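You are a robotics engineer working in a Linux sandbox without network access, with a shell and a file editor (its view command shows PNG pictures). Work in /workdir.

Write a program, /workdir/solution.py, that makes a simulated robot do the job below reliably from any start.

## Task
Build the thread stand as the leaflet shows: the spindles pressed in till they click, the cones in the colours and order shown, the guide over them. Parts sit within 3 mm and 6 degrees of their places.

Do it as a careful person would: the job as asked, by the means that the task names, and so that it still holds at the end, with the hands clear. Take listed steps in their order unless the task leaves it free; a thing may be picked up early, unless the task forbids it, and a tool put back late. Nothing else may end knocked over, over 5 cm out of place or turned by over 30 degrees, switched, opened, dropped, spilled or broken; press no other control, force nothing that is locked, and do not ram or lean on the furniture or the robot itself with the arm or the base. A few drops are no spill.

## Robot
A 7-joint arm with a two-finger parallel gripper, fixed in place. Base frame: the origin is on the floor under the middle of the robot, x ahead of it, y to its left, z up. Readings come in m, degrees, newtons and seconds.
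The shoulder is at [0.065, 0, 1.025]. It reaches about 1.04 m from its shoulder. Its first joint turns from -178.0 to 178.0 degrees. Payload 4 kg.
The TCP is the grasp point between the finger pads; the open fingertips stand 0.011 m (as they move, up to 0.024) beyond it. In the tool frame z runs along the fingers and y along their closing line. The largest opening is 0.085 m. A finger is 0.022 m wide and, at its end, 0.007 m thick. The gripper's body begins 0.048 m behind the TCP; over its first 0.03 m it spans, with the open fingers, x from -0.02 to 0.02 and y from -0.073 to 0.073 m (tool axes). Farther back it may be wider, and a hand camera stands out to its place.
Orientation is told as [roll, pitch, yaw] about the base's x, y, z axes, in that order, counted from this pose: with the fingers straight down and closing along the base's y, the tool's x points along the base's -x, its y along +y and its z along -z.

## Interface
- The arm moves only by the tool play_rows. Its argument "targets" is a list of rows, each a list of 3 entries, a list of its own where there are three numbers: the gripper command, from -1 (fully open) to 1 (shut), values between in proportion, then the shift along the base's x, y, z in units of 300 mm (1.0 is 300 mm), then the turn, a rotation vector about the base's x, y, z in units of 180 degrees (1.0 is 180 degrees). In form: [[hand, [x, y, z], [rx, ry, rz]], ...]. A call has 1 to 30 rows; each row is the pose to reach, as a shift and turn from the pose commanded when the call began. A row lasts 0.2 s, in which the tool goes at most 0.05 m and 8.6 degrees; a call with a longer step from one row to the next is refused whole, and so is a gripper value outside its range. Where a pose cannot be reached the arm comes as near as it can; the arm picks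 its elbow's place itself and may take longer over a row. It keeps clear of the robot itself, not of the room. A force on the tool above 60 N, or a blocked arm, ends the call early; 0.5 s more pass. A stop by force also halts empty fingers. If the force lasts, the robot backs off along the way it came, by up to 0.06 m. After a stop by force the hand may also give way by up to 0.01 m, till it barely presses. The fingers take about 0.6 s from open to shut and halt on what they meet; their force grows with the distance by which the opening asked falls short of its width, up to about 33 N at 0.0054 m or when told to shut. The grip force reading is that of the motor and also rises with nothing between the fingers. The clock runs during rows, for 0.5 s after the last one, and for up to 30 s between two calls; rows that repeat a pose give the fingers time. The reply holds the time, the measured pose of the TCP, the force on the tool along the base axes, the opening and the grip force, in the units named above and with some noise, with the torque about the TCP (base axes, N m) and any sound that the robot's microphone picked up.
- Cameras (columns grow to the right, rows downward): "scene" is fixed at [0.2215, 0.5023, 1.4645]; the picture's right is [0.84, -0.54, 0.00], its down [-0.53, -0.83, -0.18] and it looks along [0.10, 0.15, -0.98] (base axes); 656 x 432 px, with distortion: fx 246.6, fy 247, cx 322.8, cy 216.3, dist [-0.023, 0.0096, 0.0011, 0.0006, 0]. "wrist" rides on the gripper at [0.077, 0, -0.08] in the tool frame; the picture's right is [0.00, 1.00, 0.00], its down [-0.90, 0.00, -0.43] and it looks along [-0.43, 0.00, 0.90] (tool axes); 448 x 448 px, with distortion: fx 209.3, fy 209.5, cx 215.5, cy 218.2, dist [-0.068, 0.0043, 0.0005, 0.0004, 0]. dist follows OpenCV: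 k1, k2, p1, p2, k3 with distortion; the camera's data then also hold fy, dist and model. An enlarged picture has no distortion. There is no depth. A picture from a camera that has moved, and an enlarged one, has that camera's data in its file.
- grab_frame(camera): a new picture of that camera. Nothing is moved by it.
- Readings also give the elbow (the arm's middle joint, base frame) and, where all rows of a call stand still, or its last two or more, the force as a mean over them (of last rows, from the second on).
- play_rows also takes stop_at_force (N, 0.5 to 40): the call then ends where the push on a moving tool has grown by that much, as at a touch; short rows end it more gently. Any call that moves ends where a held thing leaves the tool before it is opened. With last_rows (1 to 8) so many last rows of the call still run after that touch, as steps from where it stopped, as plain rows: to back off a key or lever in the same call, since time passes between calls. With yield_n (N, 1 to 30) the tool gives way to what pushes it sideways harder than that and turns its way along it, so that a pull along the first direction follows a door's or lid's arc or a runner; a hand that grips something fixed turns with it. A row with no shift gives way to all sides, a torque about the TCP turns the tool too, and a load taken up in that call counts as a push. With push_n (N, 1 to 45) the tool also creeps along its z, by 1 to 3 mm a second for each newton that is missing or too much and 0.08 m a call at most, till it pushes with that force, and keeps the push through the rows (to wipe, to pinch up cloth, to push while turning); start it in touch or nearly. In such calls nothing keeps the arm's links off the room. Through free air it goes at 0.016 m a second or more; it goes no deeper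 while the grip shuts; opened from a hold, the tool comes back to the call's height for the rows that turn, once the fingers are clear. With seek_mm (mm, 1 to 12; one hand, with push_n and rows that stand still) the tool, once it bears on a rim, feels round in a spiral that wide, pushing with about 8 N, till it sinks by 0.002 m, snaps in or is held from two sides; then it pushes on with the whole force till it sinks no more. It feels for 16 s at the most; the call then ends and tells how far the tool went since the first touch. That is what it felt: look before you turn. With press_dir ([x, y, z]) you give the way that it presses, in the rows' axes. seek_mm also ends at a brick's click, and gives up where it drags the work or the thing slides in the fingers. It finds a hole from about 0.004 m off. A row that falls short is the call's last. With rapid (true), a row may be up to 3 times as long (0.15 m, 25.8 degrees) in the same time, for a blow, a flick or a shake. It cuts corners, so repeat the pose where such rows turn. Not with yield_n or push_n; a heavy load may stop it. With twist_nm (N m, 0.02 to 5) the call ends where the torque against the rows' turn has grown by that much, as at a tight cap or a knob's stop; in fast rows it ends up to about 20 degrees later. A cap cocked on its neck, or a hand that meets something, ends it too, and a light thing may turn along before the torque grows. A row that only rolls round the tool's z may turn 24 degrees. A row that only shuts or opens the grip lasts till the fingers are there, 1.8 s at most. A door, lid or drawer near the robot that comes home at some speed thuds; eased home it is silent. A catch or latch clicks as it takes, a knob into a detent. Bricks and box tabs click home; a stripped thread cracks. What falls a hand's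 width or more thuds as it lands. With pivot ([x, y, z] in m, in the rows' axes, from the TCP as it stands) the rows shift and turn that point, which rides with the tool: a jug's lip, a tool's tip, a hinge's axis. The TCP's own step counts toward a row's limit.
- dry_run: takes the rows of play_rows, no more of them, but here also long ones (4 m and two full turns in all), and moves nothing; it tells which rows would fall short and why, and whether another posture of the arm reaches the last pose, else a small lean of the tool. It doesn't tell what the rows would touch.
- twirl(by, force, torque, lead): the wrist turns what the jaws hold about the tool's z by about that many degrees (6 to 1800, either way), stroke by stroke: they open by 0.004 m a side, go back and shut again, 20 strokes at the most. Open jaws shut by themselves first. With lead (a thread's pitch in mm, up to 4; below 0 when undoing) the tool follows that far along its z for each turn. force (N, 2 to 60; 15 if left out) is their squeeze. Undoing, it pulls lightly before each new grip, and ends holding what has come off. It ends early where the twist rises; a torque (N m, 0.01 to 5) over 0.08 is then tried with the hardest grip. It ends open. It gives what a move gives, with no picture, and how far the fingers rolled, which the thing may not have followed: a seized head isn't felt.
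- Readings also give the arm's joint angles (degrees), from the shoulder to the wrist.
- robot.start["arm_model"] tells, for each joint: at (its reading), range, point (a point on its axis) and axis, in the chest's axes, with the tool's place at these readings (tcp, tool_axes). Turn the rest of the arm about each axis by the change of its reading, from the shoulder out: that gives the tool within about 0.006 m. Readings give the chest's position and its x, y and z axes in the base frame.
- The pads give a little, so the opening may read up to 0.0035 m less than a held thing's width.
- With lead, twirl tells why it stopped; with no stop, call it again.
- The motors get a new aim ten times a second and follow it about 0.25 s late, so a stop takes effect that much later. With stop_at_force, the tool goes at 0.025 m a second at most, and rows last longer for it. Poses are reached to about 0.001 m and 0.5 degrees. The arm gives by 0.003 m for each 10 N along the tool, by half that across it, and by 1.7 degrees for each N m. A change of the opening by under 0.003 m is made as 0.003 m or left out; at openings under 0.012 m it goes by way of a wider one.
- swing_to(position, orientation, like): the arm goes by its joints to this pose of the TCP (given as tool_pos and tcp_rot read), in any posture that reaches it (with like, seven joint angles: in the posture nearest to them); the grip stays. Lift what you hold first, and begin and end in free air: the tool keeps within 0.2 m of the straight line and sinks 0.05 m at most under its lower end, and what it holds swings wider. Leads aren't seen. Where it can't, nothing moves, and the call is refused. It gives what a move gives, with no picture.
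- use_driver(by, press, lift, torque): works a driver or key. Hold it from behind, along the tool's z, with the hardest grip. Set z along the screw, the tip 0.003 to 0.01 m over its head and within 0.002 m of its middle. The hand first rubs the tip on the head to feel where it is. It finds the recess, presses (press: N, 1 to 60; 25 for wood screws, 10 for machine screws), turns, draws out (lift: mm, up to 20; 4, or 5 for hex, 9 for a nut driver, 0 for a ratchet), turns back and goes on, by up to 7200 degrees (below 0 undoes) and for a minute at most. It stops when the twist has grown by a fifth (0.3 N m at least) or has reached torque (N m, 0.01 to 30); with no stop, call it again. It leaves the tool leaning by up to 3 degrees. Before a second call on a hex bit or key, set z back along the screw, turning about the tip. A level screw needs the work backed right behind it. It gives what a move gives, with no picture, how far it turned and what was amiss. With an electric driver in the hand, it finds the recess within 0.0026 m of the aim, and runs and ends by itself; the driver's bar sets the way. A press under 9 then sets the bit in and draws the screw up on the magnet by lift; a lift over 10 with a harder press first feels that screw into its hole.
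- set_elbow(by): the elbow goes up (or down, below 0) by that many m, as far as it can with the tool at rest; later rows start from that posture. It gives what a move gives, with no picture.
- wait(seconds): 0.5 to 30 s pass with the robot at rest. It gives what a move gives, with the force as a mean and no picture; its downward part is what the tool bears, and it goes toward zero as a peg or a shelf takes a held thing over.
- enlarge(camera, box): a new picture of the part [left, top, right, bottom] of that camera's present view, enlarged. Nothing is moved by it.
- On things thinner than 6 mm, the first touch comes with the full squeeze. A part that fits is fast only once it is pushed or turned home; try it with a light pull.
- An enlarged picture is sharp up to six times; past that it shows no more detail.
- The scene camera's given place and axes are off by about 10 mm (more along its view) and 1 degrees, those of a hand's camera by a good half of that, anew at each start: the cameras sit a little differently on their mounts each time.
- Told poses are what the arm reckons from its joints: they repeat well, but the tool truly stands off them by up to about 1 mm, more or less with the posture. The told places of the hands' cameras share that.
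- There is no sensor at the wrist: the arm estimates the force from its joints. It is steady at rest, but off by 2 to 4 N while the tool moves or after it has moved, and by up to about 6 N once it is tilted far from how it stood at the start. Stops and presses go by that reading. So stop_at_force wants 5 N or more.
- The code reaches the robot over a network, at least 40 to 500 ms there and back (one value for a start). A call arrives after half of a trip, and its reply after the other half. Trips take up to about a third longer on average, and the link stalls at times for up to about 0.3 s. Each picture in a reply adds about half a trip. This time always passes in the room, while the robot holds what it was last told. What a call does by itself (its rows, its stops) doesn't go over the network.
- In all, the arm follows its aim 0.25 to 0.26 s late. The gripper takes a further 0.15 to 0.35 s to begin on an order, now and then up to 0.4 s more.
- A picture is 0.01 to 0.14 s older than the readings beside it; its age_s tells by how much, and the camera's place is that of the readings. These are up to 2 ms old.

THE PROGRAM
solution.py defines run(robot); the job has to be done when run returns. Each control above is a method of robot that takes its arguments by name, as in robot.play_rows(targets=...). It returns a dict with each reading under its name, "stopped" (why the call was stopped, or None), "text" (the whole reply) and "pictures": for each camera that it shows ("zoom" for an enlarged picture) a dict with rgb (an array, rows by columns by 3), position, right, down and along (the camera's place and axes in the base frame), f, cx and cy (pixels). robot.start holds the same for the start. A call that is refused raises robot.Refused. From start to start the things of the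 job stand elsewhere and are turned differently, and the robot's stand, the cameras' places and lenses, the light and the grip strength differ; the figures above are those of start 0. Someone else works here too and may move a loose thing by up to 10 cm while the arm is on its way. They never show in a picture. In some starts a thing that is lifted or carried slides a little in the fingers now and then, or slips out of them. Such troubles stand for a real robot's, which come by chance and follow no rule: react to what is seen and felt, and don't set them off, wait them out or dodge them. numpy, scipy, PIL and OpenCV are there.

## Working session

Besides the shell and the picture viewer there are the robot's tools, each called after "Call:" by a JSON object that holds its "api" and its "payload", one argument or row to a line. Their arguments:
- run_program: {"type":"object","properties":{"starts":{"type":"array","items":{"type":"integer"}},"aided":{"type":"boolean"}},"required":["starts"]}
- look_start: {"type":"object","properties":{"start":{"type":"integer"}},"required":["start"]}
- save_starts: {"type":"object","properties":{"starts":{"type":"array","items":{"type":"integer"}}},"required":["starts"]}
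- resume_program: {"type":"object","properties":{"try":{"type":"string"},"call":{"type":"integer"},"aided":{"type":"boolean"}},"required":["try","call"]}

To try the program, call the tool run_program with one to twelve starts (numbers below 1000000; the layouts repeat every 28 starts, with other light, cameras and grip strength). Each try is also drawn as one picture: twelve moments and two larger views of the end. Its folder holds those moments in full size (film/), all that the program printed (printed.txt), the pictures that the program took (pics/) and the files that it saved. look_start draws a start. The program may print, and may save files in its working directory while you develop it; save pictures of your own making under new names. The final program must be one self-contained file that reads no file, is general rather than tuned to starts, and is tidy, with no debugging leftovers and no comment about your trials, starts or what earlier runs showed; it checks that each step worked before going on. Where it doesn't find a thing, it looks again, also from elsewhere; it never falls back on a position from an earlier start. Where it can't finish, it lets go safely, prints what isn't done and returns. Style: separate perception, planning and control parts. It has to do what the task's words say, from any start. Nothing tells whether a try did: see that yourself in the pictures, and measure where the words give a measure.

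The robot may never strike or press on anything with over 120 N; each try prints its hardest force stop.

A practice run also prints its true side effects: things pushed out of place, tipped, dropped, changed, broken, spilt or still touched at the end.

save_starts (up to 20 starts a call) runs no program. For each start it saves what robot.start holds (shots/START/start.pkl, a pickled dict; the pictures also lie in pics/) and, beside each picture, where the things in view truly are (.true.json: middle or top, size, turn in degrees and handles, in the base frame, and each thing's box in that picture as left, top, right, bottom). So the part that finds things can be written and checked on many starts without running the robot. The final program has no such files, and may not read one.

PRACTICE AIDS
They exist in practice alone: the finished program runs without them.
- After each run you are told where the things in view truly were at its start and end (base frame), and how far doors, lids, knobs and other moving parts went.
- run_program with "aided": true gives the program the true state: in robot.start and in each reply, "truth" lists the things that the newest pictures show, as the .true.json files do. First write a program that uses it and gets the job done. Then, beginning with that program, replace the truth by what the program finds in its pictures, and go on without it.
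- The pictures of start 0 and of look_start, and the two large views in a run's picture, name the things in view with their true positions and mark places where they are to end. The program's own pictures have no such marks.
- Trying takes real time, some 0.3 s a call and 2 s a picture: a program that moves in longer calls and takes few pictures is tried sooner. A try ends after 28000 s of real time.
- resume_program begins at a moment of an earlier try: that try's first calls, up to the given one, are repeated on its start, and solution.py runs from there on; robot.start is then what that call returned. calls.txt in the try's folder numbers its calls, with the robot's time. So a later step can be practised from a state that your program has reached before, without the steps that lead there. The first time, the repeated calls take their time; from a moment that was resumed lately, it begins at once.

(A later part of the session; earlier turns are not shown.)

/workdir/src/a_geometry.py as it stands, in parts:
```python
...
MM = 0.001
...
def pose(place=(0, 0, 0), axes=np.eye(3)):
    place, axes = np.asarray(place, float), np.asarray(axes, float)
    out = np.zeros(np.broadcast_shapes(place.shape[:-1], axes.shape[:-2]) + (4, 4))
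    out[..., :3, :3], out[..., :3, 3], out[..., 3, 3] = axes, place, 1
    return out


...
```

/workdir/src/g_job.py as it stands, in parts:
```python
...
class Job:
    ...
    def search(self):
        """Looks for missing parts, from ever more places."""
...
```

```bash
cd /workdir && cat src/d_search.py
```

```text
from c_vision import *  # LINK


def find_base(view):
    """The base's pose from one picture, by its colour, its size and its edges; None if it doesn't show."""
    logs = np.log(cv2.GaussianBlur(view.rgb, (0, 0), 1) + 8)
    red, green, blue = np.moveaxis(logs - np.median(logs - logs.mean(-1, keepdims=True), axis=(0, 1)), -1, 0)
    found = []
    for least in (0.12, 0.25):
        teal = (np.minimum(green, blue) - red > least) & (np.abs(blue - green) < 0.22)
        teal = cv2.morphologyEx(teal.astype(np.uint8), cv2.MORPH_OPEN, np.ones((3, 3)))
        blobs = sorted(cv2.findContours(teal, cv2.RETR_EXTERNAL, cv2.CHAIN_APPROX_NONE)[0], key=cv2.contourArea)
        for blob in blobs[-4:]:
            rim = view.on_level(blob[:, 0], view.eye[2] - 1) - view.eye
            middle, sides, angle = cv2.minAreaRect(rim[:, :2].astype(np.float32))
            if not 2.1 * min(sides) < max(sides) < 3.5 * min(sides):
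                continue
            top = view.eye + np.r_[middle, -1] * 2 * BASE_PLATE.half[0] / max(sides)
            for yaw in angle + 90 * (sides[1] > sides[0]) + np.array([0, 180]):
                frame = pose(top - UP * BASE_TOP * MM, turn(UP * yaw * DEG))
                found.append(locate([view], BASE, Guess(frame, (6, 6, 15, 1, 1, 2), frame)))
    frame, borne = max(found, key=lambda entry: entry[1], default=(None, 0))
    return pose(frame[:3, 3], axes_from(UP, frame[:3, 0])) if borne > 0.55 else None


# Colours against white paper: the logs of red over green, of blue over green and of the brightness.
PALETTE = [("wood", 0.17, -0.35, -0.4), ("wood", 0.25, -0.42, -0.9), ("table", -0.15, -0.07, -0.4),
           ("table", -0.17, -0.09, -0.9), ("teal", -0.36, 0.07, -0.35), ("black", 0.02, 0.0, -1.35),
           ("white", 0.02, -0.03, -0.15), ("red", 0.8, -0.1, -1.1), ("yellow", 0.2, -0.8, -0.7),
           ("green", -0.42, -0.36, -1.2), ("blue", -0.24, 0.38, -1.2)]


def colour_names(logs):
    """The palette's nearest name for each colour, given as logs of its share of white."""
    weights = np.array([1, 1, 0.27], np.float32)
    seen = np.stack([logs[..., 0] - logs[..., 1], logs[..., 2] - logs[..., 1], logs.mean(-1)], axis=-1) * weights
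    misses = [((seen - np.float32(colour) * weights) ** 2).sum(-1) for _, *colour in PALETTE]
    return np.array([name for name, *_ in PALETTE])[np.argmin(misses, axis=0)]


def find_leaflet(views, base):
    """The pose of the leaflet that stands behind the base; None if it doesn't show."""
    expected = base @ pose(np.array([30, 100, -4]) * MM)
    frame, borne = locate(views, LEAFLET, Guess(expected, (50, 25, 0.5, 0.1, 0.1, 4), expected))
    return frame if borne > 0.6 else None


def on_leaflet(leaflet, spots):
    return apply(leaflet @ LEAFLET_FACE, np.asarray(spots) * MM)


def paper_white(views, leaflet):
    """The logs of the colour of the leaflet's bare paper."""
    points = on_leaflet(leaflet, [(x, y, 0) for x in range(-200, 201, 10) for y in range(10, 291, 10)])
    logs = np.vstack([view.sample(view.logs, view.project(points[view.shows(points)])) for view in views])
    return np.median(logs[logs.mean(1) > np.median(logs.mean(1))], axis=0)


def read_cone_order(view, leaflet):
    """The cones' colours from left to right in the leaflet's picture of the stand; None if they aren't clear."""
    white = paper_white([view], leaflet)
    patches = np.array(PICTURED_CONES)[:, None] + [(x, y, 0) for x in range(-3, 4) for y in range(-6, 7, 2)]
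    readings = []
    for offset in itertools.product(range(-6, 7, 2), (-4, 0, 4), (0,)):
        points = on_leaflet(leaflet, patches + offset)
        if view.shows(points).all():
            names = colour_names(view.sample(view.logs, view.project(points)) - white)
            shares = np.array([(names == colour).mean(1) for colour in CONE_COLOURS])
            readings.append((shares.max(0).min(), [CONE_COLOURS[i] for i in shares.argmax(0)]))
    clear, order = max(readings, default=(0, []))
    return order if clear > 0.7 and len(set(order)) == len(HOLES) else None


@lru_cache(maxsize=None)
def rest_pattern(kind, tilt):
    """A part lying on the origin at a tilt: its pose, points in it (the first near its middle), points beside it."""
    shape, axes = kind.shape, turn(EX * tilt * DEG)
    frame = pose(np.r_[-(axes @ shape.middle)[:2], -(shape.corners @ axes[2]).min()], axes)
    cloud = np.random.default_rng(0).uniform(shape.low - 14 * MM, shape.high + 14 * MM, (30000, 3))
    depth = shape.distance(cloud)
    inside = apply(frame, cloud[depth < -1.5 * MM][:200])
    anchor = inside[np.linalg.norm(inside - inside.mean(0), axis=1).argmin()]
    beside = apply(frame, cloud[(6 * MM < depth) & (depth < 14 * MM)][:400])
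    back = inverse(frame)
    beside = beside[~shape.hides(apply(back, UP * 10), apply(back, beside - UP * 0.3), 5 * MM)]
    centred = -anchor * (1, 1, 0)
    return shifted(frame, centred), np.vstack([anchor, inside[:19]]) + centred, beside[:14] + centred


def settled(kind, frame, upright_within=4 * DEG):
    """A measured pose, made upright or flat where it is nearly so."""
    middle, axes = apply(frame, kind.shape.middle), frame[:3, :3]
    faces = np.array([axes[:, 0], -axes[:, 0], axes[:, 1], -axes[:, 1]])
    top = faces[faces[:, 2].argmax()]
    if angle_between(axes[:, 2], UP) < upright_within:
        axes = axes_from(UP, axes[:, 0])
    elif kind.turns == 0:
        axes = axes_from(axes[:, 2], np.cross(UP, axes[:, 2]))
    elif kind.turns == 4 and angle_between(top, UP) < 12 * DEG:
        axes = turn(axes[:, 2] * (np.cross(top, UP) @ axes[:, 2])) @ axes
    return pose(middle - axes @ kind.shape.middle, axes)


def bedded(world, shape, frame):
    """The pose in which a rod that lies at about this pose would rest on the fixed things under it."""
    middle, way = apply(frame, shape.middle) * (1, 1, 0), unit(frame[:3, 2] * (1, 1, 0))
    near, far = np.linspace(-1, 1, 80).reshape(2, -1) * shape.middle[2]
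    near_floor, far_floor = (world.floor(middle + np.outer(half, way), fittings=True) for half in (near, far))
    slopes = (far_floor[:, None] - near_floor) / (far[:, None] - near)
    heights = near_floor - slopes * near + shape.high[0]    # of its middle, on each pair of supports
    top = max(np.vstack([frame[:3, :2].T, -frame[:3, :2].T]), key=lambda face: face[2])
    axes = axes_from(way + UP * slopes.flat[heights.argmax()], UP) @ axes_from(frame[:3, 2], top).T @ frame[:3, :3]
    return pose(middle + UP * heights.max() - axes @ shape.middle, axes)


def likelier_rest(world, kind, frame):
    """A guess at how a part truly rests where a view can mislead, as to its lean or a rod's height; else None."""
    if kind in (CONES, MASTS) and 1.5 * DEG < angle_between(frame[:3, 2], UP) < 12 * DEG:
        return Guess(settled(kind, frame, 12 * DEG), (4, 4, 2, 0.1, 0.1, 3), apply(frame, kind.shape.middle))
    if kind.reversible and abs(frame[2, 2]) < 0.3:
        rest = bedded(world, kind.shape, frame)
        if np.abs(apply(rest - frame, np.outer([0, 2], kind.shape.middle))).max() < 9 * MM:
            return Guess(rest, (2, 2, 0.1, 0.05, 0.05, 1), apply(rest, kind.shape.middle))
    return None


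def locate_loose(views, world, kind, guess, without=None):
    """Where the views show a part at rest, and how well they do. without: the part itself, if it is known."""
    frame, borne = locate(views, kind.shape, guess, world.bodies(without))
    if rest := likelier_rest(world, kind, frame):
        resting = locate(views, kind.shape, rest, world.bodies(without))
        frame, borne = resting if resting[1] > borne - 0.05 else (frame, borne)
    return settled(kind, frame), borne


class Search:
    """Finds parts that rest on the table, by their colours and then by their edges in a few views."""
    PITCH = 6 * MM

    def __init__(self, views, world):
        self.views, self.world = views, world
        self.names = [colour_names(view.logs - view.camera.white) for view in views]
        xs, ys = np.meshgrid(*(np.arange(low, high, self.PITCH) for low, high in TABLE.corners[[0, -1], :2].T))
        self.grid = apply(world.table, np.stack([xs, ys, 0 * xs], axis=-1))
        self.grid[..., 2] = world.floor(self.grid) + 3 * MM

    def telling_pixels(self, view, colour):
        """Where a view shows the table, and nothing that is known and could be taken for a part of this colour."""
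        columns, rows = np.meshgrid(*(np.arange(3, size, 6) for size in view.size))
        points = view.on_level(np.stack([columns, rows], axis=-1), self.world.table[2, 3] + 2 * MM)
        shown = view.shows(points, self.world.things() + [(BASE, self.world.base)] * (colour == "teal"))
        if colour == "steel":
            shown &= view.earlier is not None
        if colour in ("white", "black", "steel"):
            shown &= TABLE.distance(apply(inverse(self.world.table), points - UP * 20 * MM)) < 0
        shown = cv2.erode(shown.reshape(rows.shape).astype(np.uint8), np.ones((2, 2)))
        return cv2.resize(shown, tuple(view.size), interpolation=cv2.INTER_NEAREST)

    def matches(self, colour):
        """For each view, the pixels that have a colour. Steel mirrors what is round it, and is told by being new."""
        if colour == "steel":
            return [view.novel(self.world.base[2, 3]) for view in self.views]
        return [names == colour for names in self.names]

    def tints(self, colour):
        """For each view, how much its pixels look like the colour, and which of them count."""
        return [(cv2.GaussianBlur(np.float32(match), (0, 0), 1), self.telling_pixels(view, colour))
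                for view, match in zip(self.views, self.matches(colour))]

    def share(self, tints, points):
        """How much the views show a colour at sets of points (along the last axis but one)."""
        total, count = 0, 0.25 * points.shape[-2]
        for view, (tint, telling) in zip(self.views, tints):
            pixels = view.project(points)
            shown = view.sample(telling, pixels) * view.frames(pixels)
            total, count = total + (view.sample(tint, pixels) * shown).sum(-1), count + shown.sum(-1)
        return total / count

    def likely_poses(self, kind, tints, tilt):
        """Poses at one tilt, apart from each other, that the colours speak for, with their scores, the best first."""
        frame, inside, beside = rest_pattern(kind, tilt)
        here = self.share(tints, (self.grid + inside[0])[..., None, :]).ravel()
        count = 60 if kind.turns else 1 if tilt % 180 == 0 else 8 if tilt < 45 else 36
        spots = self.grid.reshape(-1, 3)[np.argsort(-here)[:min(12000 // count, (here > 0.2).sum())]]
        frames = pose(spots[:, None], turn(np.arange(count)[:, None] * UP * 2 * np.pi / count)).reshape(-1, 4, 4)
        scores = self.share(tints, apply(frames, inside)) - 0.6 * self.share(tints, apply(frames, beside))
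        frames, scores = frames[scores > 0.15] @ frame, scores[scores > 0.15]
        ends = apply(frames, kind.shape.middle + np.outer([-1, 1], UP * kind.shape.middle[2]))
        while scores.max(initial=0) > 0:
            best = scores.argmax()
            if self.is_free(kind, frames[best]):
                yield scores[best], frames[best]
            scores = scores * (np.linalg.norm(ends - ends[best], axis=-1).max(1) > 28 * MM)

    def edge_score(self, shape, frame):
        seen = outlines(self.views, shape, frame, [(LEAFLET, self.world.leaflet)])
        near = [line.view.edge_near(line.pixels, line.across, 3 * MM / line.pixel_size) for line in seen]
        return np.concatenate(near).mean() if near else 0

    def is_free(self, kind, frame, overlap=6 * MM):
        return clearance(kind.shape.balls, frame, self.world.things()) > -overlap

    def guesses(self, kind, colour, count):
        """Where to look closer for so many parts of a kind and colour, each with its colour score."""
        tints = self.tints(colour)
        likely = [(score + self.edge_score(kind.shape, frame) + 0.1 * (tilt == kind.rests[0]), score, frame)
                  for tilt in kind.rests
                  for score, frame in itertools.islice(self.likely_poses(kind, tints, tilt), 4 + 2 * count)]
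        for _, score, frame in sorted(likely, key=lambda entry: -entry[0])[:2 + 3 * count]:
            yield score, Guess(frame, (5, 5, 6, 6, 6, 5), apply(frame, kind.shape.middle))

    def in_rack(self):
        """Where to look closer for spindles in their rack, each place with a score."""
        frames = self.world.base @ pose(np.array(RACK_HOLES) * MM)
        return [(0.3, Guess(frame, (1, 1, 1, 1, 1, 0.1), frame)) for frame in frames if self.is_free(SPINDLES, frame)]

    def at_rest(self, kind, colour, count):
        """Loose parts that the views may show, as (merit, part, no seat)."""
        for score, guess in [*self.guesses(kind, colour, count), *(self.in_rack() if kind is SPINDLES else [])]:
            frame, borne = locate_loose(self.views, self.world, kind, guess)
            if borne > 0.45:
                yield borne + 0.3 * score, Part(kind, colour, frame), None

    def colour_share(self, part):
        """How much the views show a part's colour where it stands upright."""
        frame, inside, _ = rest_pattern(part.kind, 0)
        points = apply(part.pose @ inverse(frame), inside)
        seen = np.concatenate([view.sample(match, view.project(points[view.shows(points)]))
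                               for view, match in zip(self.views, self.matches(part.colour))])
        return seen.sum() / max(len(seen), 1)

    def in_seats(self, kind, colour):
        """Parts that the views may show in the seats that are due, as (merit, part, seat)."""
        for seat in self.world.next_seats():
            part = Part(kind, colour, self.world.place_of(seat))
            if seat.takes(part):
                (frame, borne), score = locate_seated(self.views, self.world, part), self.colour_share(part)
                if borne > (0.45 if score > 0.4 else 0.62):
                    yield borne + 0.3 * score + (0.1 if sits_right(self.world, seat, frame, 4) else -0.15), part, seat

    def is_plain(self, part):
        """Whether a loose part would have room among the known ones, and would show well."""
        shown = support(self.views, part.kind.shape, part.pose, self.world.things())[1]
        return shown > 0.5 and self.is_free(part.kind, part.pose, (3 if part.kind is SPINDLES else 6) * MM)

    def find_missing(self):
        """Adds to the world, for each sort of part that is missing, the likeliest of those that the views show."""
        for (kind, colour), count in Counter(self.world.missing()).items():
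            finds = [*self.at_rest(kind, colour, count), *self.in_seats(kind, colour)]
            for _, part, seat in sorted(finds, key=lambda find: -find[0]):
                if (kind, colour) in self.world.missing() and (seat or self.is_plain(part)):
                    self.world.parts.append(part)
                    if seat:
                        seat.part = part
            for view in self.views:
                view.edge_maps.clear()      # they take up much memory


def relocate(views, world, part):
    """Corrects the pose of a part at rest. Returns whether the views show it there or close by."""
    for spread in ((2.5, 2.5, 2, 2, 2, 3), (10, 10, 5, 8, 8, 10)):
        frame, borne = locate_loose(views, world, part.kind, Guess(part.pose, spread, part.middle), part)
        if borne > 0.5:
            part.pose = frame if part.kind.turns else pose(frame[:3, 3], axes_from(frame[:3, 2], part.pose[:3, 0]))
            return True
    return False


def vanished(view, world):
    """The loose parts that a view should show well and doesn't."""
    gone = []
    for part in world.loose():
        shape, covers = part.kind.shape, world.bodies(part)
        if view.pixel_size(part.middle) < 1.6 * MM and support([view], shape, part.pose, covers)[1] > 0.6:
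            if locate([view], shape, Guess(part.pose, (3, 3, 2, 1, 1, 2), part.middle), covers)[1] < 0.3:
                gone.append(part)
    return gone


def sway(world, point):
    """About how far (mm) the play of the stand lets a point at this height stand off its place."""
    return 2 + 12 * (point[2] - world.base[2, 3])


def locate_seated(views, world, part):
    """Where the views show a part that has been put into the stand, and how well they do."""
    shape, covers, play = part.kind.shape, world.bodies(part), sway(world, part.pose[:3, 3])
    frame, borne = locate(views, shape, Guess(part.pose, (play, play, 2, 2, 2, 2), part.pose), covers)
    if part.kind is CONES:
        standing = locate(views, shape, Guess(part.pose, (2.5, 2.5, 0.3, 0.2, 0.2, 0.1), part.pose), covers)
        frame, borne = standing if standing[1] > borne - 0.1 else (frame, borne)
    return frame, borne


def sits_right(world, seat, frame, slack):
    """Whether a part at this pose is home in a seat. Only a cone can be home and yet off centre, by the slack (mm)."""
    place, middle = apply(np.array([world.place_of(seat), frame]), seat.kind.shape.middle)
    off, limit = (middle - place) / MM, slack if seat.kind is CONES else 2.1 * sway(world, middle)
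    return np.hypot(*off[:2]) < limit and abs(off[2]) < 4 and angle_between(frame[:3, 2], UP) < 7 * DEG


def between_pads(tool):
    """Level axes at the TCP, with y along the fingers' closing line."""
    return pose(tool[..., :3, 3], axes_from(UP, np.cross(tool[..., :3, 1], UP)))


def locate_gripped(views, shape, expected, covers):
    """The pose in the tool's frame of a part that has been gripped and still rests at its expected height."""
    tool, skew = views[-1].tool, 5 if shape is CONE else 1      # the pads don't square up a tapered part
    pitch = 0.3 if shape is MAST else 2                         # a long part still lies on both its supports
    frame, borne = locate(views, shape, Guess(expected, (1.5, 0.7, 0.3, 1, pitch, skew), between_pads(tool)), covers)
    return inverse(tool) @ (frame if borne > 0.45 else expected)


def locate_in_hand(views, shape, held):
    """The pose in the tool's frame of a carried part that was held at the given one; None if it doesn't show.

    The hand's camera can hardly tell a shift along its line of sight, so the part counts as having stayed put
    unless the views speak for more: that it has slid straight down, or askew, or swung about the pads.
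    """
    tool = views[-1].tool
    views, expected, pads = [view.carried(tool) for view in views], tool @ held, between_pads(tool)
    frame, borne = locate(views, shape, Guess(expected, (0.25, 0.4, 0.7, 0.5, 0.4, 0.7), pads))
    slides = np.outer(np.arange(-2.5, -18, -2.5), np.r_[UP, 0, 0, 0]) * MM
    for spread, lead in (((0.25, 0.4, 7, 0.7, 2, 0.7), 0.03), ((2, 1.5, 7, 2, 2, 1), 0.08)):
        slid = locate(views, shape, Guess(expected, spread, pads), starts=slides)
        frame, borne = slid if slid[1] > borne + lead else (frame, borne)
    if borne < 0.65:
        swung = locate(views, shape, Guess(expected, (6, 2, 10, 3, 20, 3), pads))
        frame, borne = swung if swung[1] > borne + 0.1 else (frame, borne)
    return inverse(tool) @ frame if borne > 0.45 else None


def track_base(views, world, spread, without=None):
    """Corrects the pose of the base and of what it carries. Returns whether the views show it."""
    frame, borne = locate(views, BASE, Guess(world.base, spread, world.base), world.things(without))
    if borne > 0.45:
        world.move_base(frame)
    return borne > 0.45


def locate_mouth(views, world, seat, held_part):
    """Corrects the pose of whatever bears a seat, from close views of its mouth. Returns whether they show it."""
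    if seat.carrier is None:
        return track_base(views, world, (1.5, 1.5, 1.5, 0.05, 0.05, 0.2), held_part)
    carrier = seat.carrier.part
    lean = 1.5 if carrier.kind is MASTS else 0.4
    guess = Guess(carrier.pose, (1.5, 1.5, 1.5, lean, lean, 2), carrier.pose)
    frame, borne = locate(views, carrier.kind.shape, guess, world.bodies(held_part, carrier))
    if borne > 0.4:
        carrier.pose = frame
    return borne > 0.4
```

```bash
cd /workdir && cat > tmp/m4.py <<'E'
import glob,re,numpy as np
for f in sorted(glob.glob('/workdir/runs/02[3-9]_*/notes.txt')+glob.glob('/workdir/runs/03*/notes.txt')):
    t=open(f).read(); d=np.array([[float(x) for x in m.split()] for m in re.findall(r'track_base base 0\.[5-9]\d d\[(.*?)\]',t)][1:]); b=[float(x) for x in re.findall(r'track_base base (0\.[5-9]\d)',t)]
    s=np.array([[float(x) for x in m.split()] for m in re.findall(r'sits \w+ cone \[(.*?)\]',t)])
    print(f[14:-10],'mount',re.search(r'mount (\[.*?\])',t).group(1),'base rms',np.sqrt((d**2).mean(0))[[0,1,2,5]].round(2),'borne %.2f'%np.mean(b),'cone max %.1f z %.1f'%(np.hypot(s[:,0],s[:,1]).max(),np.abs(s[:,2]).max()))
E
./py tmp/m4.py
```

```text
023_start12 mount [0.1 -2.2 -3.5 -0.1 0.1 -0.1] base rms [0.63 0.29 0.52 0.13] borne 0.86 cone max 1.7 z 0.3
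023_start134 mount [5.8 -0.5 -2.7 -0.3 0.2 0.2] base rms [0.68 0.42 0.38 0.12] borne 0.85 cone max 1.3 z 0.2
023_start23 mount [0.4 -2.7 -1.7 -0.7 -0.3 0.1] base rms [0.36 0.42 0.53 0.1 ] borne 0.83 cone max 1.3 z 0.3
023_start24 mount [-3.2 0.2 6.5 -0.5 -0.3 0.1] base rms [0.4  0.38 0.64 0.13] borne 0.86 cone max 0.9 z 0.7
023_start26 mount [-3.9 3.5 -4.3 0.1 0.0 0.7] base rms [0.78 0.82 0.89 0.13] borne 0.86 cone max 1.2 z 0.3
023_start3 mount [-0.5 -1.7 3.4 0.2 0.2 0.9] base rms [0.42 0.43 0.52 0.04] borne 0.86 cone max 1.5 z 0.5
023_start4 mount [-0.3 1.2 7.2 -0.1 -0.4 -0.4] base rms [0.49 0.6  0.34 0.05] borne 0.87 cone max 2.9 z 0.4
023_start5 mount [-0.4 3.5 11.7 0.2 -0.3 0.0] base rms [0.35 0.27 0.46 0.09] borne 0.85 cone max 1.4 z 0.6
024_start13 mount [1.0 3.2 -11.1 -0.4 -0.6 -0.6] base rms [0.41 0.34 0.31 0.08] borne 0.86 cone max 1.6 z 0.6
024_start140 mount [4.0 4.7 -6.1 0.2 0.2 0.1] base rms [0.65 0.24 0.49 0.18] borne 0.83 cone max 1.4 z 0.3
024_start146 mount [1.2 -0.3 1.8 -0.1 0.5 -0.1] base rms [0.23 0.35 0.51 0.08] borne 0.86 cone max 1.4 z 0.5
024_start149 mount [-0.6 3.2 12.7 0.5 -0.0 0.4] base rms [0.5  0.37 0.73 0.11] borne 0.87 cone max 1.2 z 0.6
024_start15 mount [2.7 2.7 -1.0 -0.1 0.5 0.6] base rms [0.41 0.44 0.53 0.08] borne 0.86 cone max 1.8 z 0.8
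024_start167 mount [-0.3 -0.9 11.3 -0.4 -0.3 0.0] base rms [0.47 0.36 0.49 0.09] borne 0.85 cone max 2.0 z 0.3
024_start3 mount [-1.1 -1.3 2.8 0.2 0.3 0.9] base rms [0.46 0.64 0.65 0.09] borne 0.85 cone max 1.7 z 0.5
024_start4 mount [-0.5 1.0 7.1 -0.1 -0.4 -0.5] base rms [0.65 0.73 0.53 0.14] borne 0.86 cone max 2.5 z 0.4
025_start0 mount [1.2 2.9 -7.2 -0.1 0.6 0.0] base rms [0.65 0.46 0.6  0.1 ] borne 0.87 cone max 1.3 z 0.7
025_start168 mount [-5.4 3.5 2.8 -0.3 -0.3 0.8] base rms [0.46 0.58 0.79 0.1 ] borne 0.85 cone max 1.2 z 0.3
025_start174 mount [0.3 3.7 12.7 0.8 -0.3 0.0] base rms [0.38 0.35 0.74 0.08] borne 0.88 cone max 1.8 z 0.5
025_start177 mount [6.4 -1.4 -14.3 -0.4 0.6 0.3] base rms [0.4  0.4  0.51 0.11] borne 0.86 cone max 0.9 z 0.3
025_start190 mount [3.8 -1.6 3.5 0.5 0.4 0.1] base rms [0.73 0.38 0.38 0.1 ] borne 0.85 cone max 1.2 z 0.6
025_start195 mount [1.4 3.4 9.2 0.5 -0.6 0.3] base rms [0.43 0.35 0.41 0.15] borne 0.85 cone max 1.5 z 0.5
025_start196 mount [3.9 3.6 -6.0 0.8 0.1 0.4] base rms [0.49 0.52 0.5  0.09] borne 0.87 cone max 0.9 z 0.8
025_start224 mount [4.1 0.6 -3.5 -0.0 0.0 0.3] base rms [0.41 0.46 0.76 0.11] borne 0.87 cone max 1.9 z 0.4
026_start196 mount [4.0 3.6 -6.3 0.8 0.1 0.4] base rms [0.42 0.55 0.66 0.15] borne 0.86 cone max 1.2 z 0.6
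026_start224 mount [4.0 1.0 -4.1 0.0 0.0 0.4] base rms [0.56 0.55 0.95 0.11] borne 0.85 cone max 1.8 z 0.6
026_start252 mount [-1.0 1.3 5.7 0.5 -0.4 0.5] base rms [0.54 0.54 0.74 0.07] borne 0.87 cone max 1.7 z 0.9
026_start280 mount [-2.8 -4.1 -4.0 0.2 -0.1 0.0] base rms [0.87 0.93 0.9  0.21] borne 0.84 cone max 3.4 z 3.5
026_start3 mount [0.0 -1.5 3.5 0.2 0.2 0.9] base rms [0.47 0.29 0.51 0.05] borne 0.86 cone max 2.0 z 0.6
026_start4 mount [-0.5 1.1 7.1 -0.1 -0.4 -0.4] base rms [0.49 0.57 0.51 0.12] borne 0.86 cone max 2.7 z 0.3
```

```bash
cd /workdir && python3 - <<'E'
def edit(p,*pairs):
    s=open(p).read()
    for a,b in pairs:
        assert s.count(a)==1,a; s=s.replace(a,b)
    open(p,'w').write(s)
edit('src/d_search.py',('''        frame, borne = standing if standing[1] > borne - 0.1 else (frame, borne)
''','''        too_low = frame[2, 3] < part.pose[2, 3] - 1 * MM and standing[1] > 0.6
        frame, borne = standing if too_low or standing[1] > borne - 0.1 else (frame, borne)
'''))
E
python3 build.py && awk 'length>120 {print FNR": "length}' solution.py; python3 - <<'E'
import ast,re,collections
s=open('/workdir/solution.py').read(); t=ast.parse(s)
names=[n.name for n in ast.walk(t) if isinstance(n,(ast.FunctionDef,ast.ClassDef))]
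for n in t.body:
    if isinstance(n,ast.Assign):
        for x in n.targets: names+=[y.id for y in ast.walk(x) if isinstance(y,ast.Name)]
    if isinstance(n,(ast.Import,ast.ImportFrom)): names+=[a.asname or a.name for a in n.names]
names+=[n.attr for n in ast.walk(t) if isinstance(n,ast.Attribute) and isinstance(n.ctx,ast.Store)]
print('unused',[n for n in set(names) if len(re.findall(r'\b%s\b'%n,s))<2 and not n.startswith('__')])
for f in ast.walk(t):
    if isinstance(f,ast.FunctionDef):
        loads={n.id for n in ast.walk(f) if isinstance(n,ast.Name) and isinstance(n.ctx,ast.Load)}
        st={n.id for n in ast.walk(f) if isinstance(n,ast.Name) and isinstance(n.ctx,ast.Store)}|{a.arg for a in f.args.args}
        u=st-loads-{'_','self'}
        if u: print(f.name,u)
print(re.findall(r'(?i).*\b(?:open\(|truth|debug|trial|todo|pickle|LINK\b).*',s))
E
sed -n 30,245p src/a_geometry.py
```

```text
2397 lines
unused []
lines {'_eye'}
['    def link(start, end, half_width, thickness):', '                   link((knuckle + (1, 25)) * side, (knuckle + (2, 2)) * side, 12, 12),', '                   link((knuckle + (5, 11)) * side, heel * side, 13.5, 13),', '                   link(heel * side, crank * side, 13.5, 13),', '                   link(np.multiply((13.2, -77.5), side), knuckle * side, 19.5, 13),', '                   link(np.multiply((30.6, -83.5), side), crank * side, 12, 16)]']
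def turn(rotvec):
    rotvec = np.array(rotvec, float)
    return Rotation.from_rotvec(rotvec.reshape(-1, 3)).as_matrix().reshape(rotvec.shape + (3,))


def turn_between(a, b):
    """Rotation vector, in base axes, that takes the orientation of pose a to that of pose b."""
    return Rotation.from_matrix(b[..., :3, :3] @ np.swapaxes(a[..., :3, :3], -1, -2)).as_rotvec()


def angle_between(a, b):
    return np.arccos(np.clip(np.sum(unit(a) * unit(b), axis=-1), -1, 1))


def pose(place=(0, 0, 0), axes=np.eye(3)):
    place, axes = np.asarray(place, float), np.asarray(axes, float)
    out = np.zeros(np.broadcast_shapes(place.shape[:-1], axes.shape[:-2]) + (4, 4))
    out[..., :3, :3], out[..., :3, 3], out[..., 3, 3] = axes, place, 1
    return out


def inverse(frame):
    back = np.swapaxes(frame[..., :3, :3], -1, -2)
    return pose(-(back @ frame[..., :3, 3:])[..., 0], back)


def apply(frame, points):
    """Points of a frame (or of a stack of frames) in the outer axes."""
    points = np.asarray(points, float)
    if points.ndim == 1:
        return frame[..., :3, :3] @ points + frame[..., :3, 3]
    return points @ np.swapaxes(frame[..., :3, :3], -1, -2) + frame[..., None, :3, 3]


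def shifted(frame, by):
    return pose(frame[..., :3, 3] + by, frame[..., :3, :3])


def raised(frame, by):
    """The frame moved along its own z."""
    return shifted(frame, by * frame[..., :3, 2])


def nudge(step):
    """Pose of a small step: three shifts, then a rotation vector."""
    return pose(step[..., :3], turn(step[..., 3:]))


def step_of(frame):
    return np.r_[frame[:3, 3], Rotation.from_matrix(frame[:3, :3]).as_rotvec()]


def axes_from(z, x_hint):
    """Right-handed axes with the given z, and x as near to the hint as can be."""
    z = unit(np.asarray(z, float))
    y = unit(np.cross(z, x_hint))
    return np.stack([np.cross(y, z), y, np.broadcast_to(z, y.shape)], axis=-1)


def heading(angle):
    return np.stack([np.cos(angle), np.sin(angle), np.zeros_like(angle)], axis=-1)


def turn_about_z(angle):
    return pose(axes=turn(np.multiply.outer(angle, UP)))


class Box:
    """Convex piece given by its limits along x, y and z of a frame, in millimetres."""

    def __init__(self, xs, ys, zs, frame=np.eye(4)):
        low, high = np.array([xs, ys, zs], float).T * MM
        self.half = (high - low) / 2
        self.centre, self.axes = apply(frame, (low + high) / 2), frame[:3, :3]
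        self.corners = apply(frame, list(itertools.product(*zip(low, high))))
        normals = np.vstack([self.axes.T, -self.axes.T])
        self.planes = np.c_[normals, -np.tile(self.half, 2) - normals @ self.centre]

    def lines(self, _eye):
        return [(self.corners[i], self.corners[i | bit]) for i in range(8) for bit in (1, 2, 4) if not i & bit]

    def distance(self, points):
        return outside(np.abs((points - self.centre) @ self.axes) - self.half)

    def balls(self):
        radius = self.half.min()
        rows = [np.linspace(-h + radius, h - radius, int(np.ceil(h / radius - 0.3))) for h in self.half]
        centres = np.array(list(itertools.product(*rows))) @ self.axes.T + self.centre
        return np.vstack([np.c_[centres, np.full(len(centres), radius)], np.c_[self.corners, np.zeros(8)]])


class Frustum:
    """Convex piece of revolution about z, from (height, radius) to (height, radius), in millimetres."""

    def __init__(self, foot, head):
        (self.z0, self.r0), (self.z1, self.r1) = np.array([foot, head], float) * MM
        self.slope = (self.r1 - self.r0) / (self.z1 - self.z0)
        around = heading(np.arange(20) * np.pi / 10)
        self.corners = np.vstack([around * self.r0 + UP * self.z0, around * self.r1 + UP * self.z1])
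        sides = np.c_[around - UP * self.slope, np.full(20, self.slope * self.z0 - self.r0)]
        self.planes = np.vstack([sides / np.hypot(1, self.slope), [0, 0, 1, -self.z1], [0, 0, -1, self.z0]])

    def radius_at(self, z):
        return self.r0 + self.slope * (z - self.z0)

    def lines(self, eye):
        """The two straight lines of the outline as seen from the eye."""
        ratio = self.radius_at(eye[2]) / max(np.hypot(eye[0], eye[1]), 1e-9)
        if abs(ratio) >= 1:
            return []
        sides = heading(np.arctan2(eye[1], eye[0]) + np.arccos(ratio) * np.array([1, -1]))
        return [(side * self.r0 + UP * self.z0, side * self.r1 + UP * self.z1) for side in sides]

    def distance(self, points):
        z = points[..., 2]
        side = np.hypot(points[..., 0], points[..., 1]) - self.radius_at(np.clip(z, self.z0, self.z1))
        return outside(np.stack([side / np.hypot(1, self.slope), np.maximum(self.z0 - z, z - self.z1)], axis=-1))

    def balls(self):
        low, high = self.z0 + self.r0, self.z1 - self.r1
        z = np.linspace(low, high, int((high - low) / self.r1) + 2) if high > low else np.r_[self.z0 + self.z1] / 2
        core = z[:, None] * UP
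        rims = self.corners[::2] if self.r0 > 5 * MM else self.corners[::5]
        return np.vstack([np.c_[core, -self.distance(core)], np.c_[rims, np.zeros(len(rims))]])


def outside(excess):
    """Signed distance from the amounts by which points exceed limits that are square to each other."""
    return np.linalg.norm(np.maximum(excess, 0), axis=-1) + np.minimum(excess.max(-1), 0)


class Shape:
    """A union of convex pieces, with the edges by which it is recognised.

    outlined: pieces whose straight edges count; rings: circles about z (x, y, z, radius, in mm);
    loops: closed chains of straight edges (mm).
    """
    SAMPLES = 36

    def __init__(self, pieces, outlined=(), rings=(), loops=()):
        self.pieces, self.outlined = pieces, outlined
        self.rings = np.array(rings, float).reshape(-1, 1, 4) * MM
        loops = [np.array(loop, float) * MM for loop in loops]
        self.segments = [pair for loop in loops for pair in zip(loop, np.roll(loop, -1, axis=0))]
        self.corners = np.vstack([piece.corners for piece in pieces])
        self.low, self.high = self.corners.min(0), self.corners.max(0)
        self.middle = (self.low + self.high) / 2
        self.radius = np.linalg.norm(self.corners - self.middle, axis=1).max()

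    @cached_property
    def balls(self):
        """Balls (x, y, z, radius) that stand in for the shape when it is tested against others."""
        return np.vstack([piece.balls() for piece in self.pieces])

    def distance(self, points):
        return np.min([piece.distance(points) for piece in self.pieces], axis=0)

    def travel(self, start, end):
        """The farthest that a point of the shape moves between two poses."""
        return np.linalg.norm(apply(end - start, self.corners), axis=1).max()

    def hides(self, eye, points, margin):
        """Which points lie behind the shape, grown by the margin, as seen from the eye (shape's frame)."""
        rays = (points - eye).T
        hidden = np.zeros(len(points), bool)
        for piece in self.pieces:
            gap = piece.planes[:, :3] @ eye + piece.planes[:, 3] - margin
            rate = piece.planes[:, :3] @ rays
            with np.errstate(divide="ignore", invalid="ignore"):
                at = -gap[:, None] / rate
            enter, leave = np.where(rate < 0, at, 0).max(0), np.where(rate >= 0, at, 1).min(0)
            hidden |= (0 < enter) & (enter < np.minimum(leave, 1))
        return hidden

    def edges(self, eye):
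        """Points and directions along each edge (edges by samples by 3), as seen from the eye (shape's frame)."""
        ends = np.reshape(self.segments + [line for piece in self.outlined for line in piece.lines(eye)], (-1, 2, 3))
        start, span = ends[:, :1], ends[:, 1:] - ends[:, :1]
        around = heading(np.arange(self.SAMPLES) * 2 * np.pi / self.SAMPLES)
        straight = start + span * np.linspace(0.07, 0.93, self.SAMPLES)[:, None]
        round_ = self.rings[..., :3] + self.rings[..., 3:] * around
        ways = [np.broadcast_to(unit(span), straight.shape), np.broadcast_to(np.cross(UP, around), round_.shape)]
        return np.concatenate([straight, round_]), np.concatenate(ways)


def clearance(balls, frames, bodies, enough=30 * MM):
    """For each frame, the least distance of its balls from the bodies (capped at `enough`)."""
    points = apply(frames, balls[:, :3])
    least = np.full(points.shape[:-1], enough)
    radii = np.broadcast_to(balls[:, 3], least.shape)
    flat = points.reshape(-1, 3)
    low, high, reach = flat.min(0), flat.max(0), enough + balls[:, 3].max()
    for shape, frame in bodies:
        corners = apply(frame, shape.corners)
        if (corners.min(0) > high + reach).any() or (corners.max(0) < low - reach).any():
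            continue
        near = ((points > corners.min(0) - (enough + radii)[..., None])
                & (points < corners.max(0) + (enough + radii)[..., None])).all(-1)
        if near.any():
            least[near] = np.minimum(least[near], shape.distance(apply(inverse(frame), points[near])) - radii[near])
    return least.min(-1)


def lathe(profile):
    return [Frustum(a, b) for a, b in zip(profile, profile[1:]) if b[0] > a[0]]


def rectangle(xs, ys, z):
    return [(xs[0], ys[0], z), (xs[1], ys[0], z), (xs[1], ys[1], z), (xs[0], ys[1], z)]


def square(half, z, y=0):
    return rectangle((-half, half), (y - half, y + half), z)
```

```bash
cd /workdir && cp solution.py tmp/final_027.py && rm -rf tmp/src_027 && cp -r src tmp/src_027 && md5sum solution.py && df -h /workdir | tail -1
```

```text
16d280158666f95645b97addc045bc95  solution.py
/dev/vda        252G   13G   69G  16% /
```

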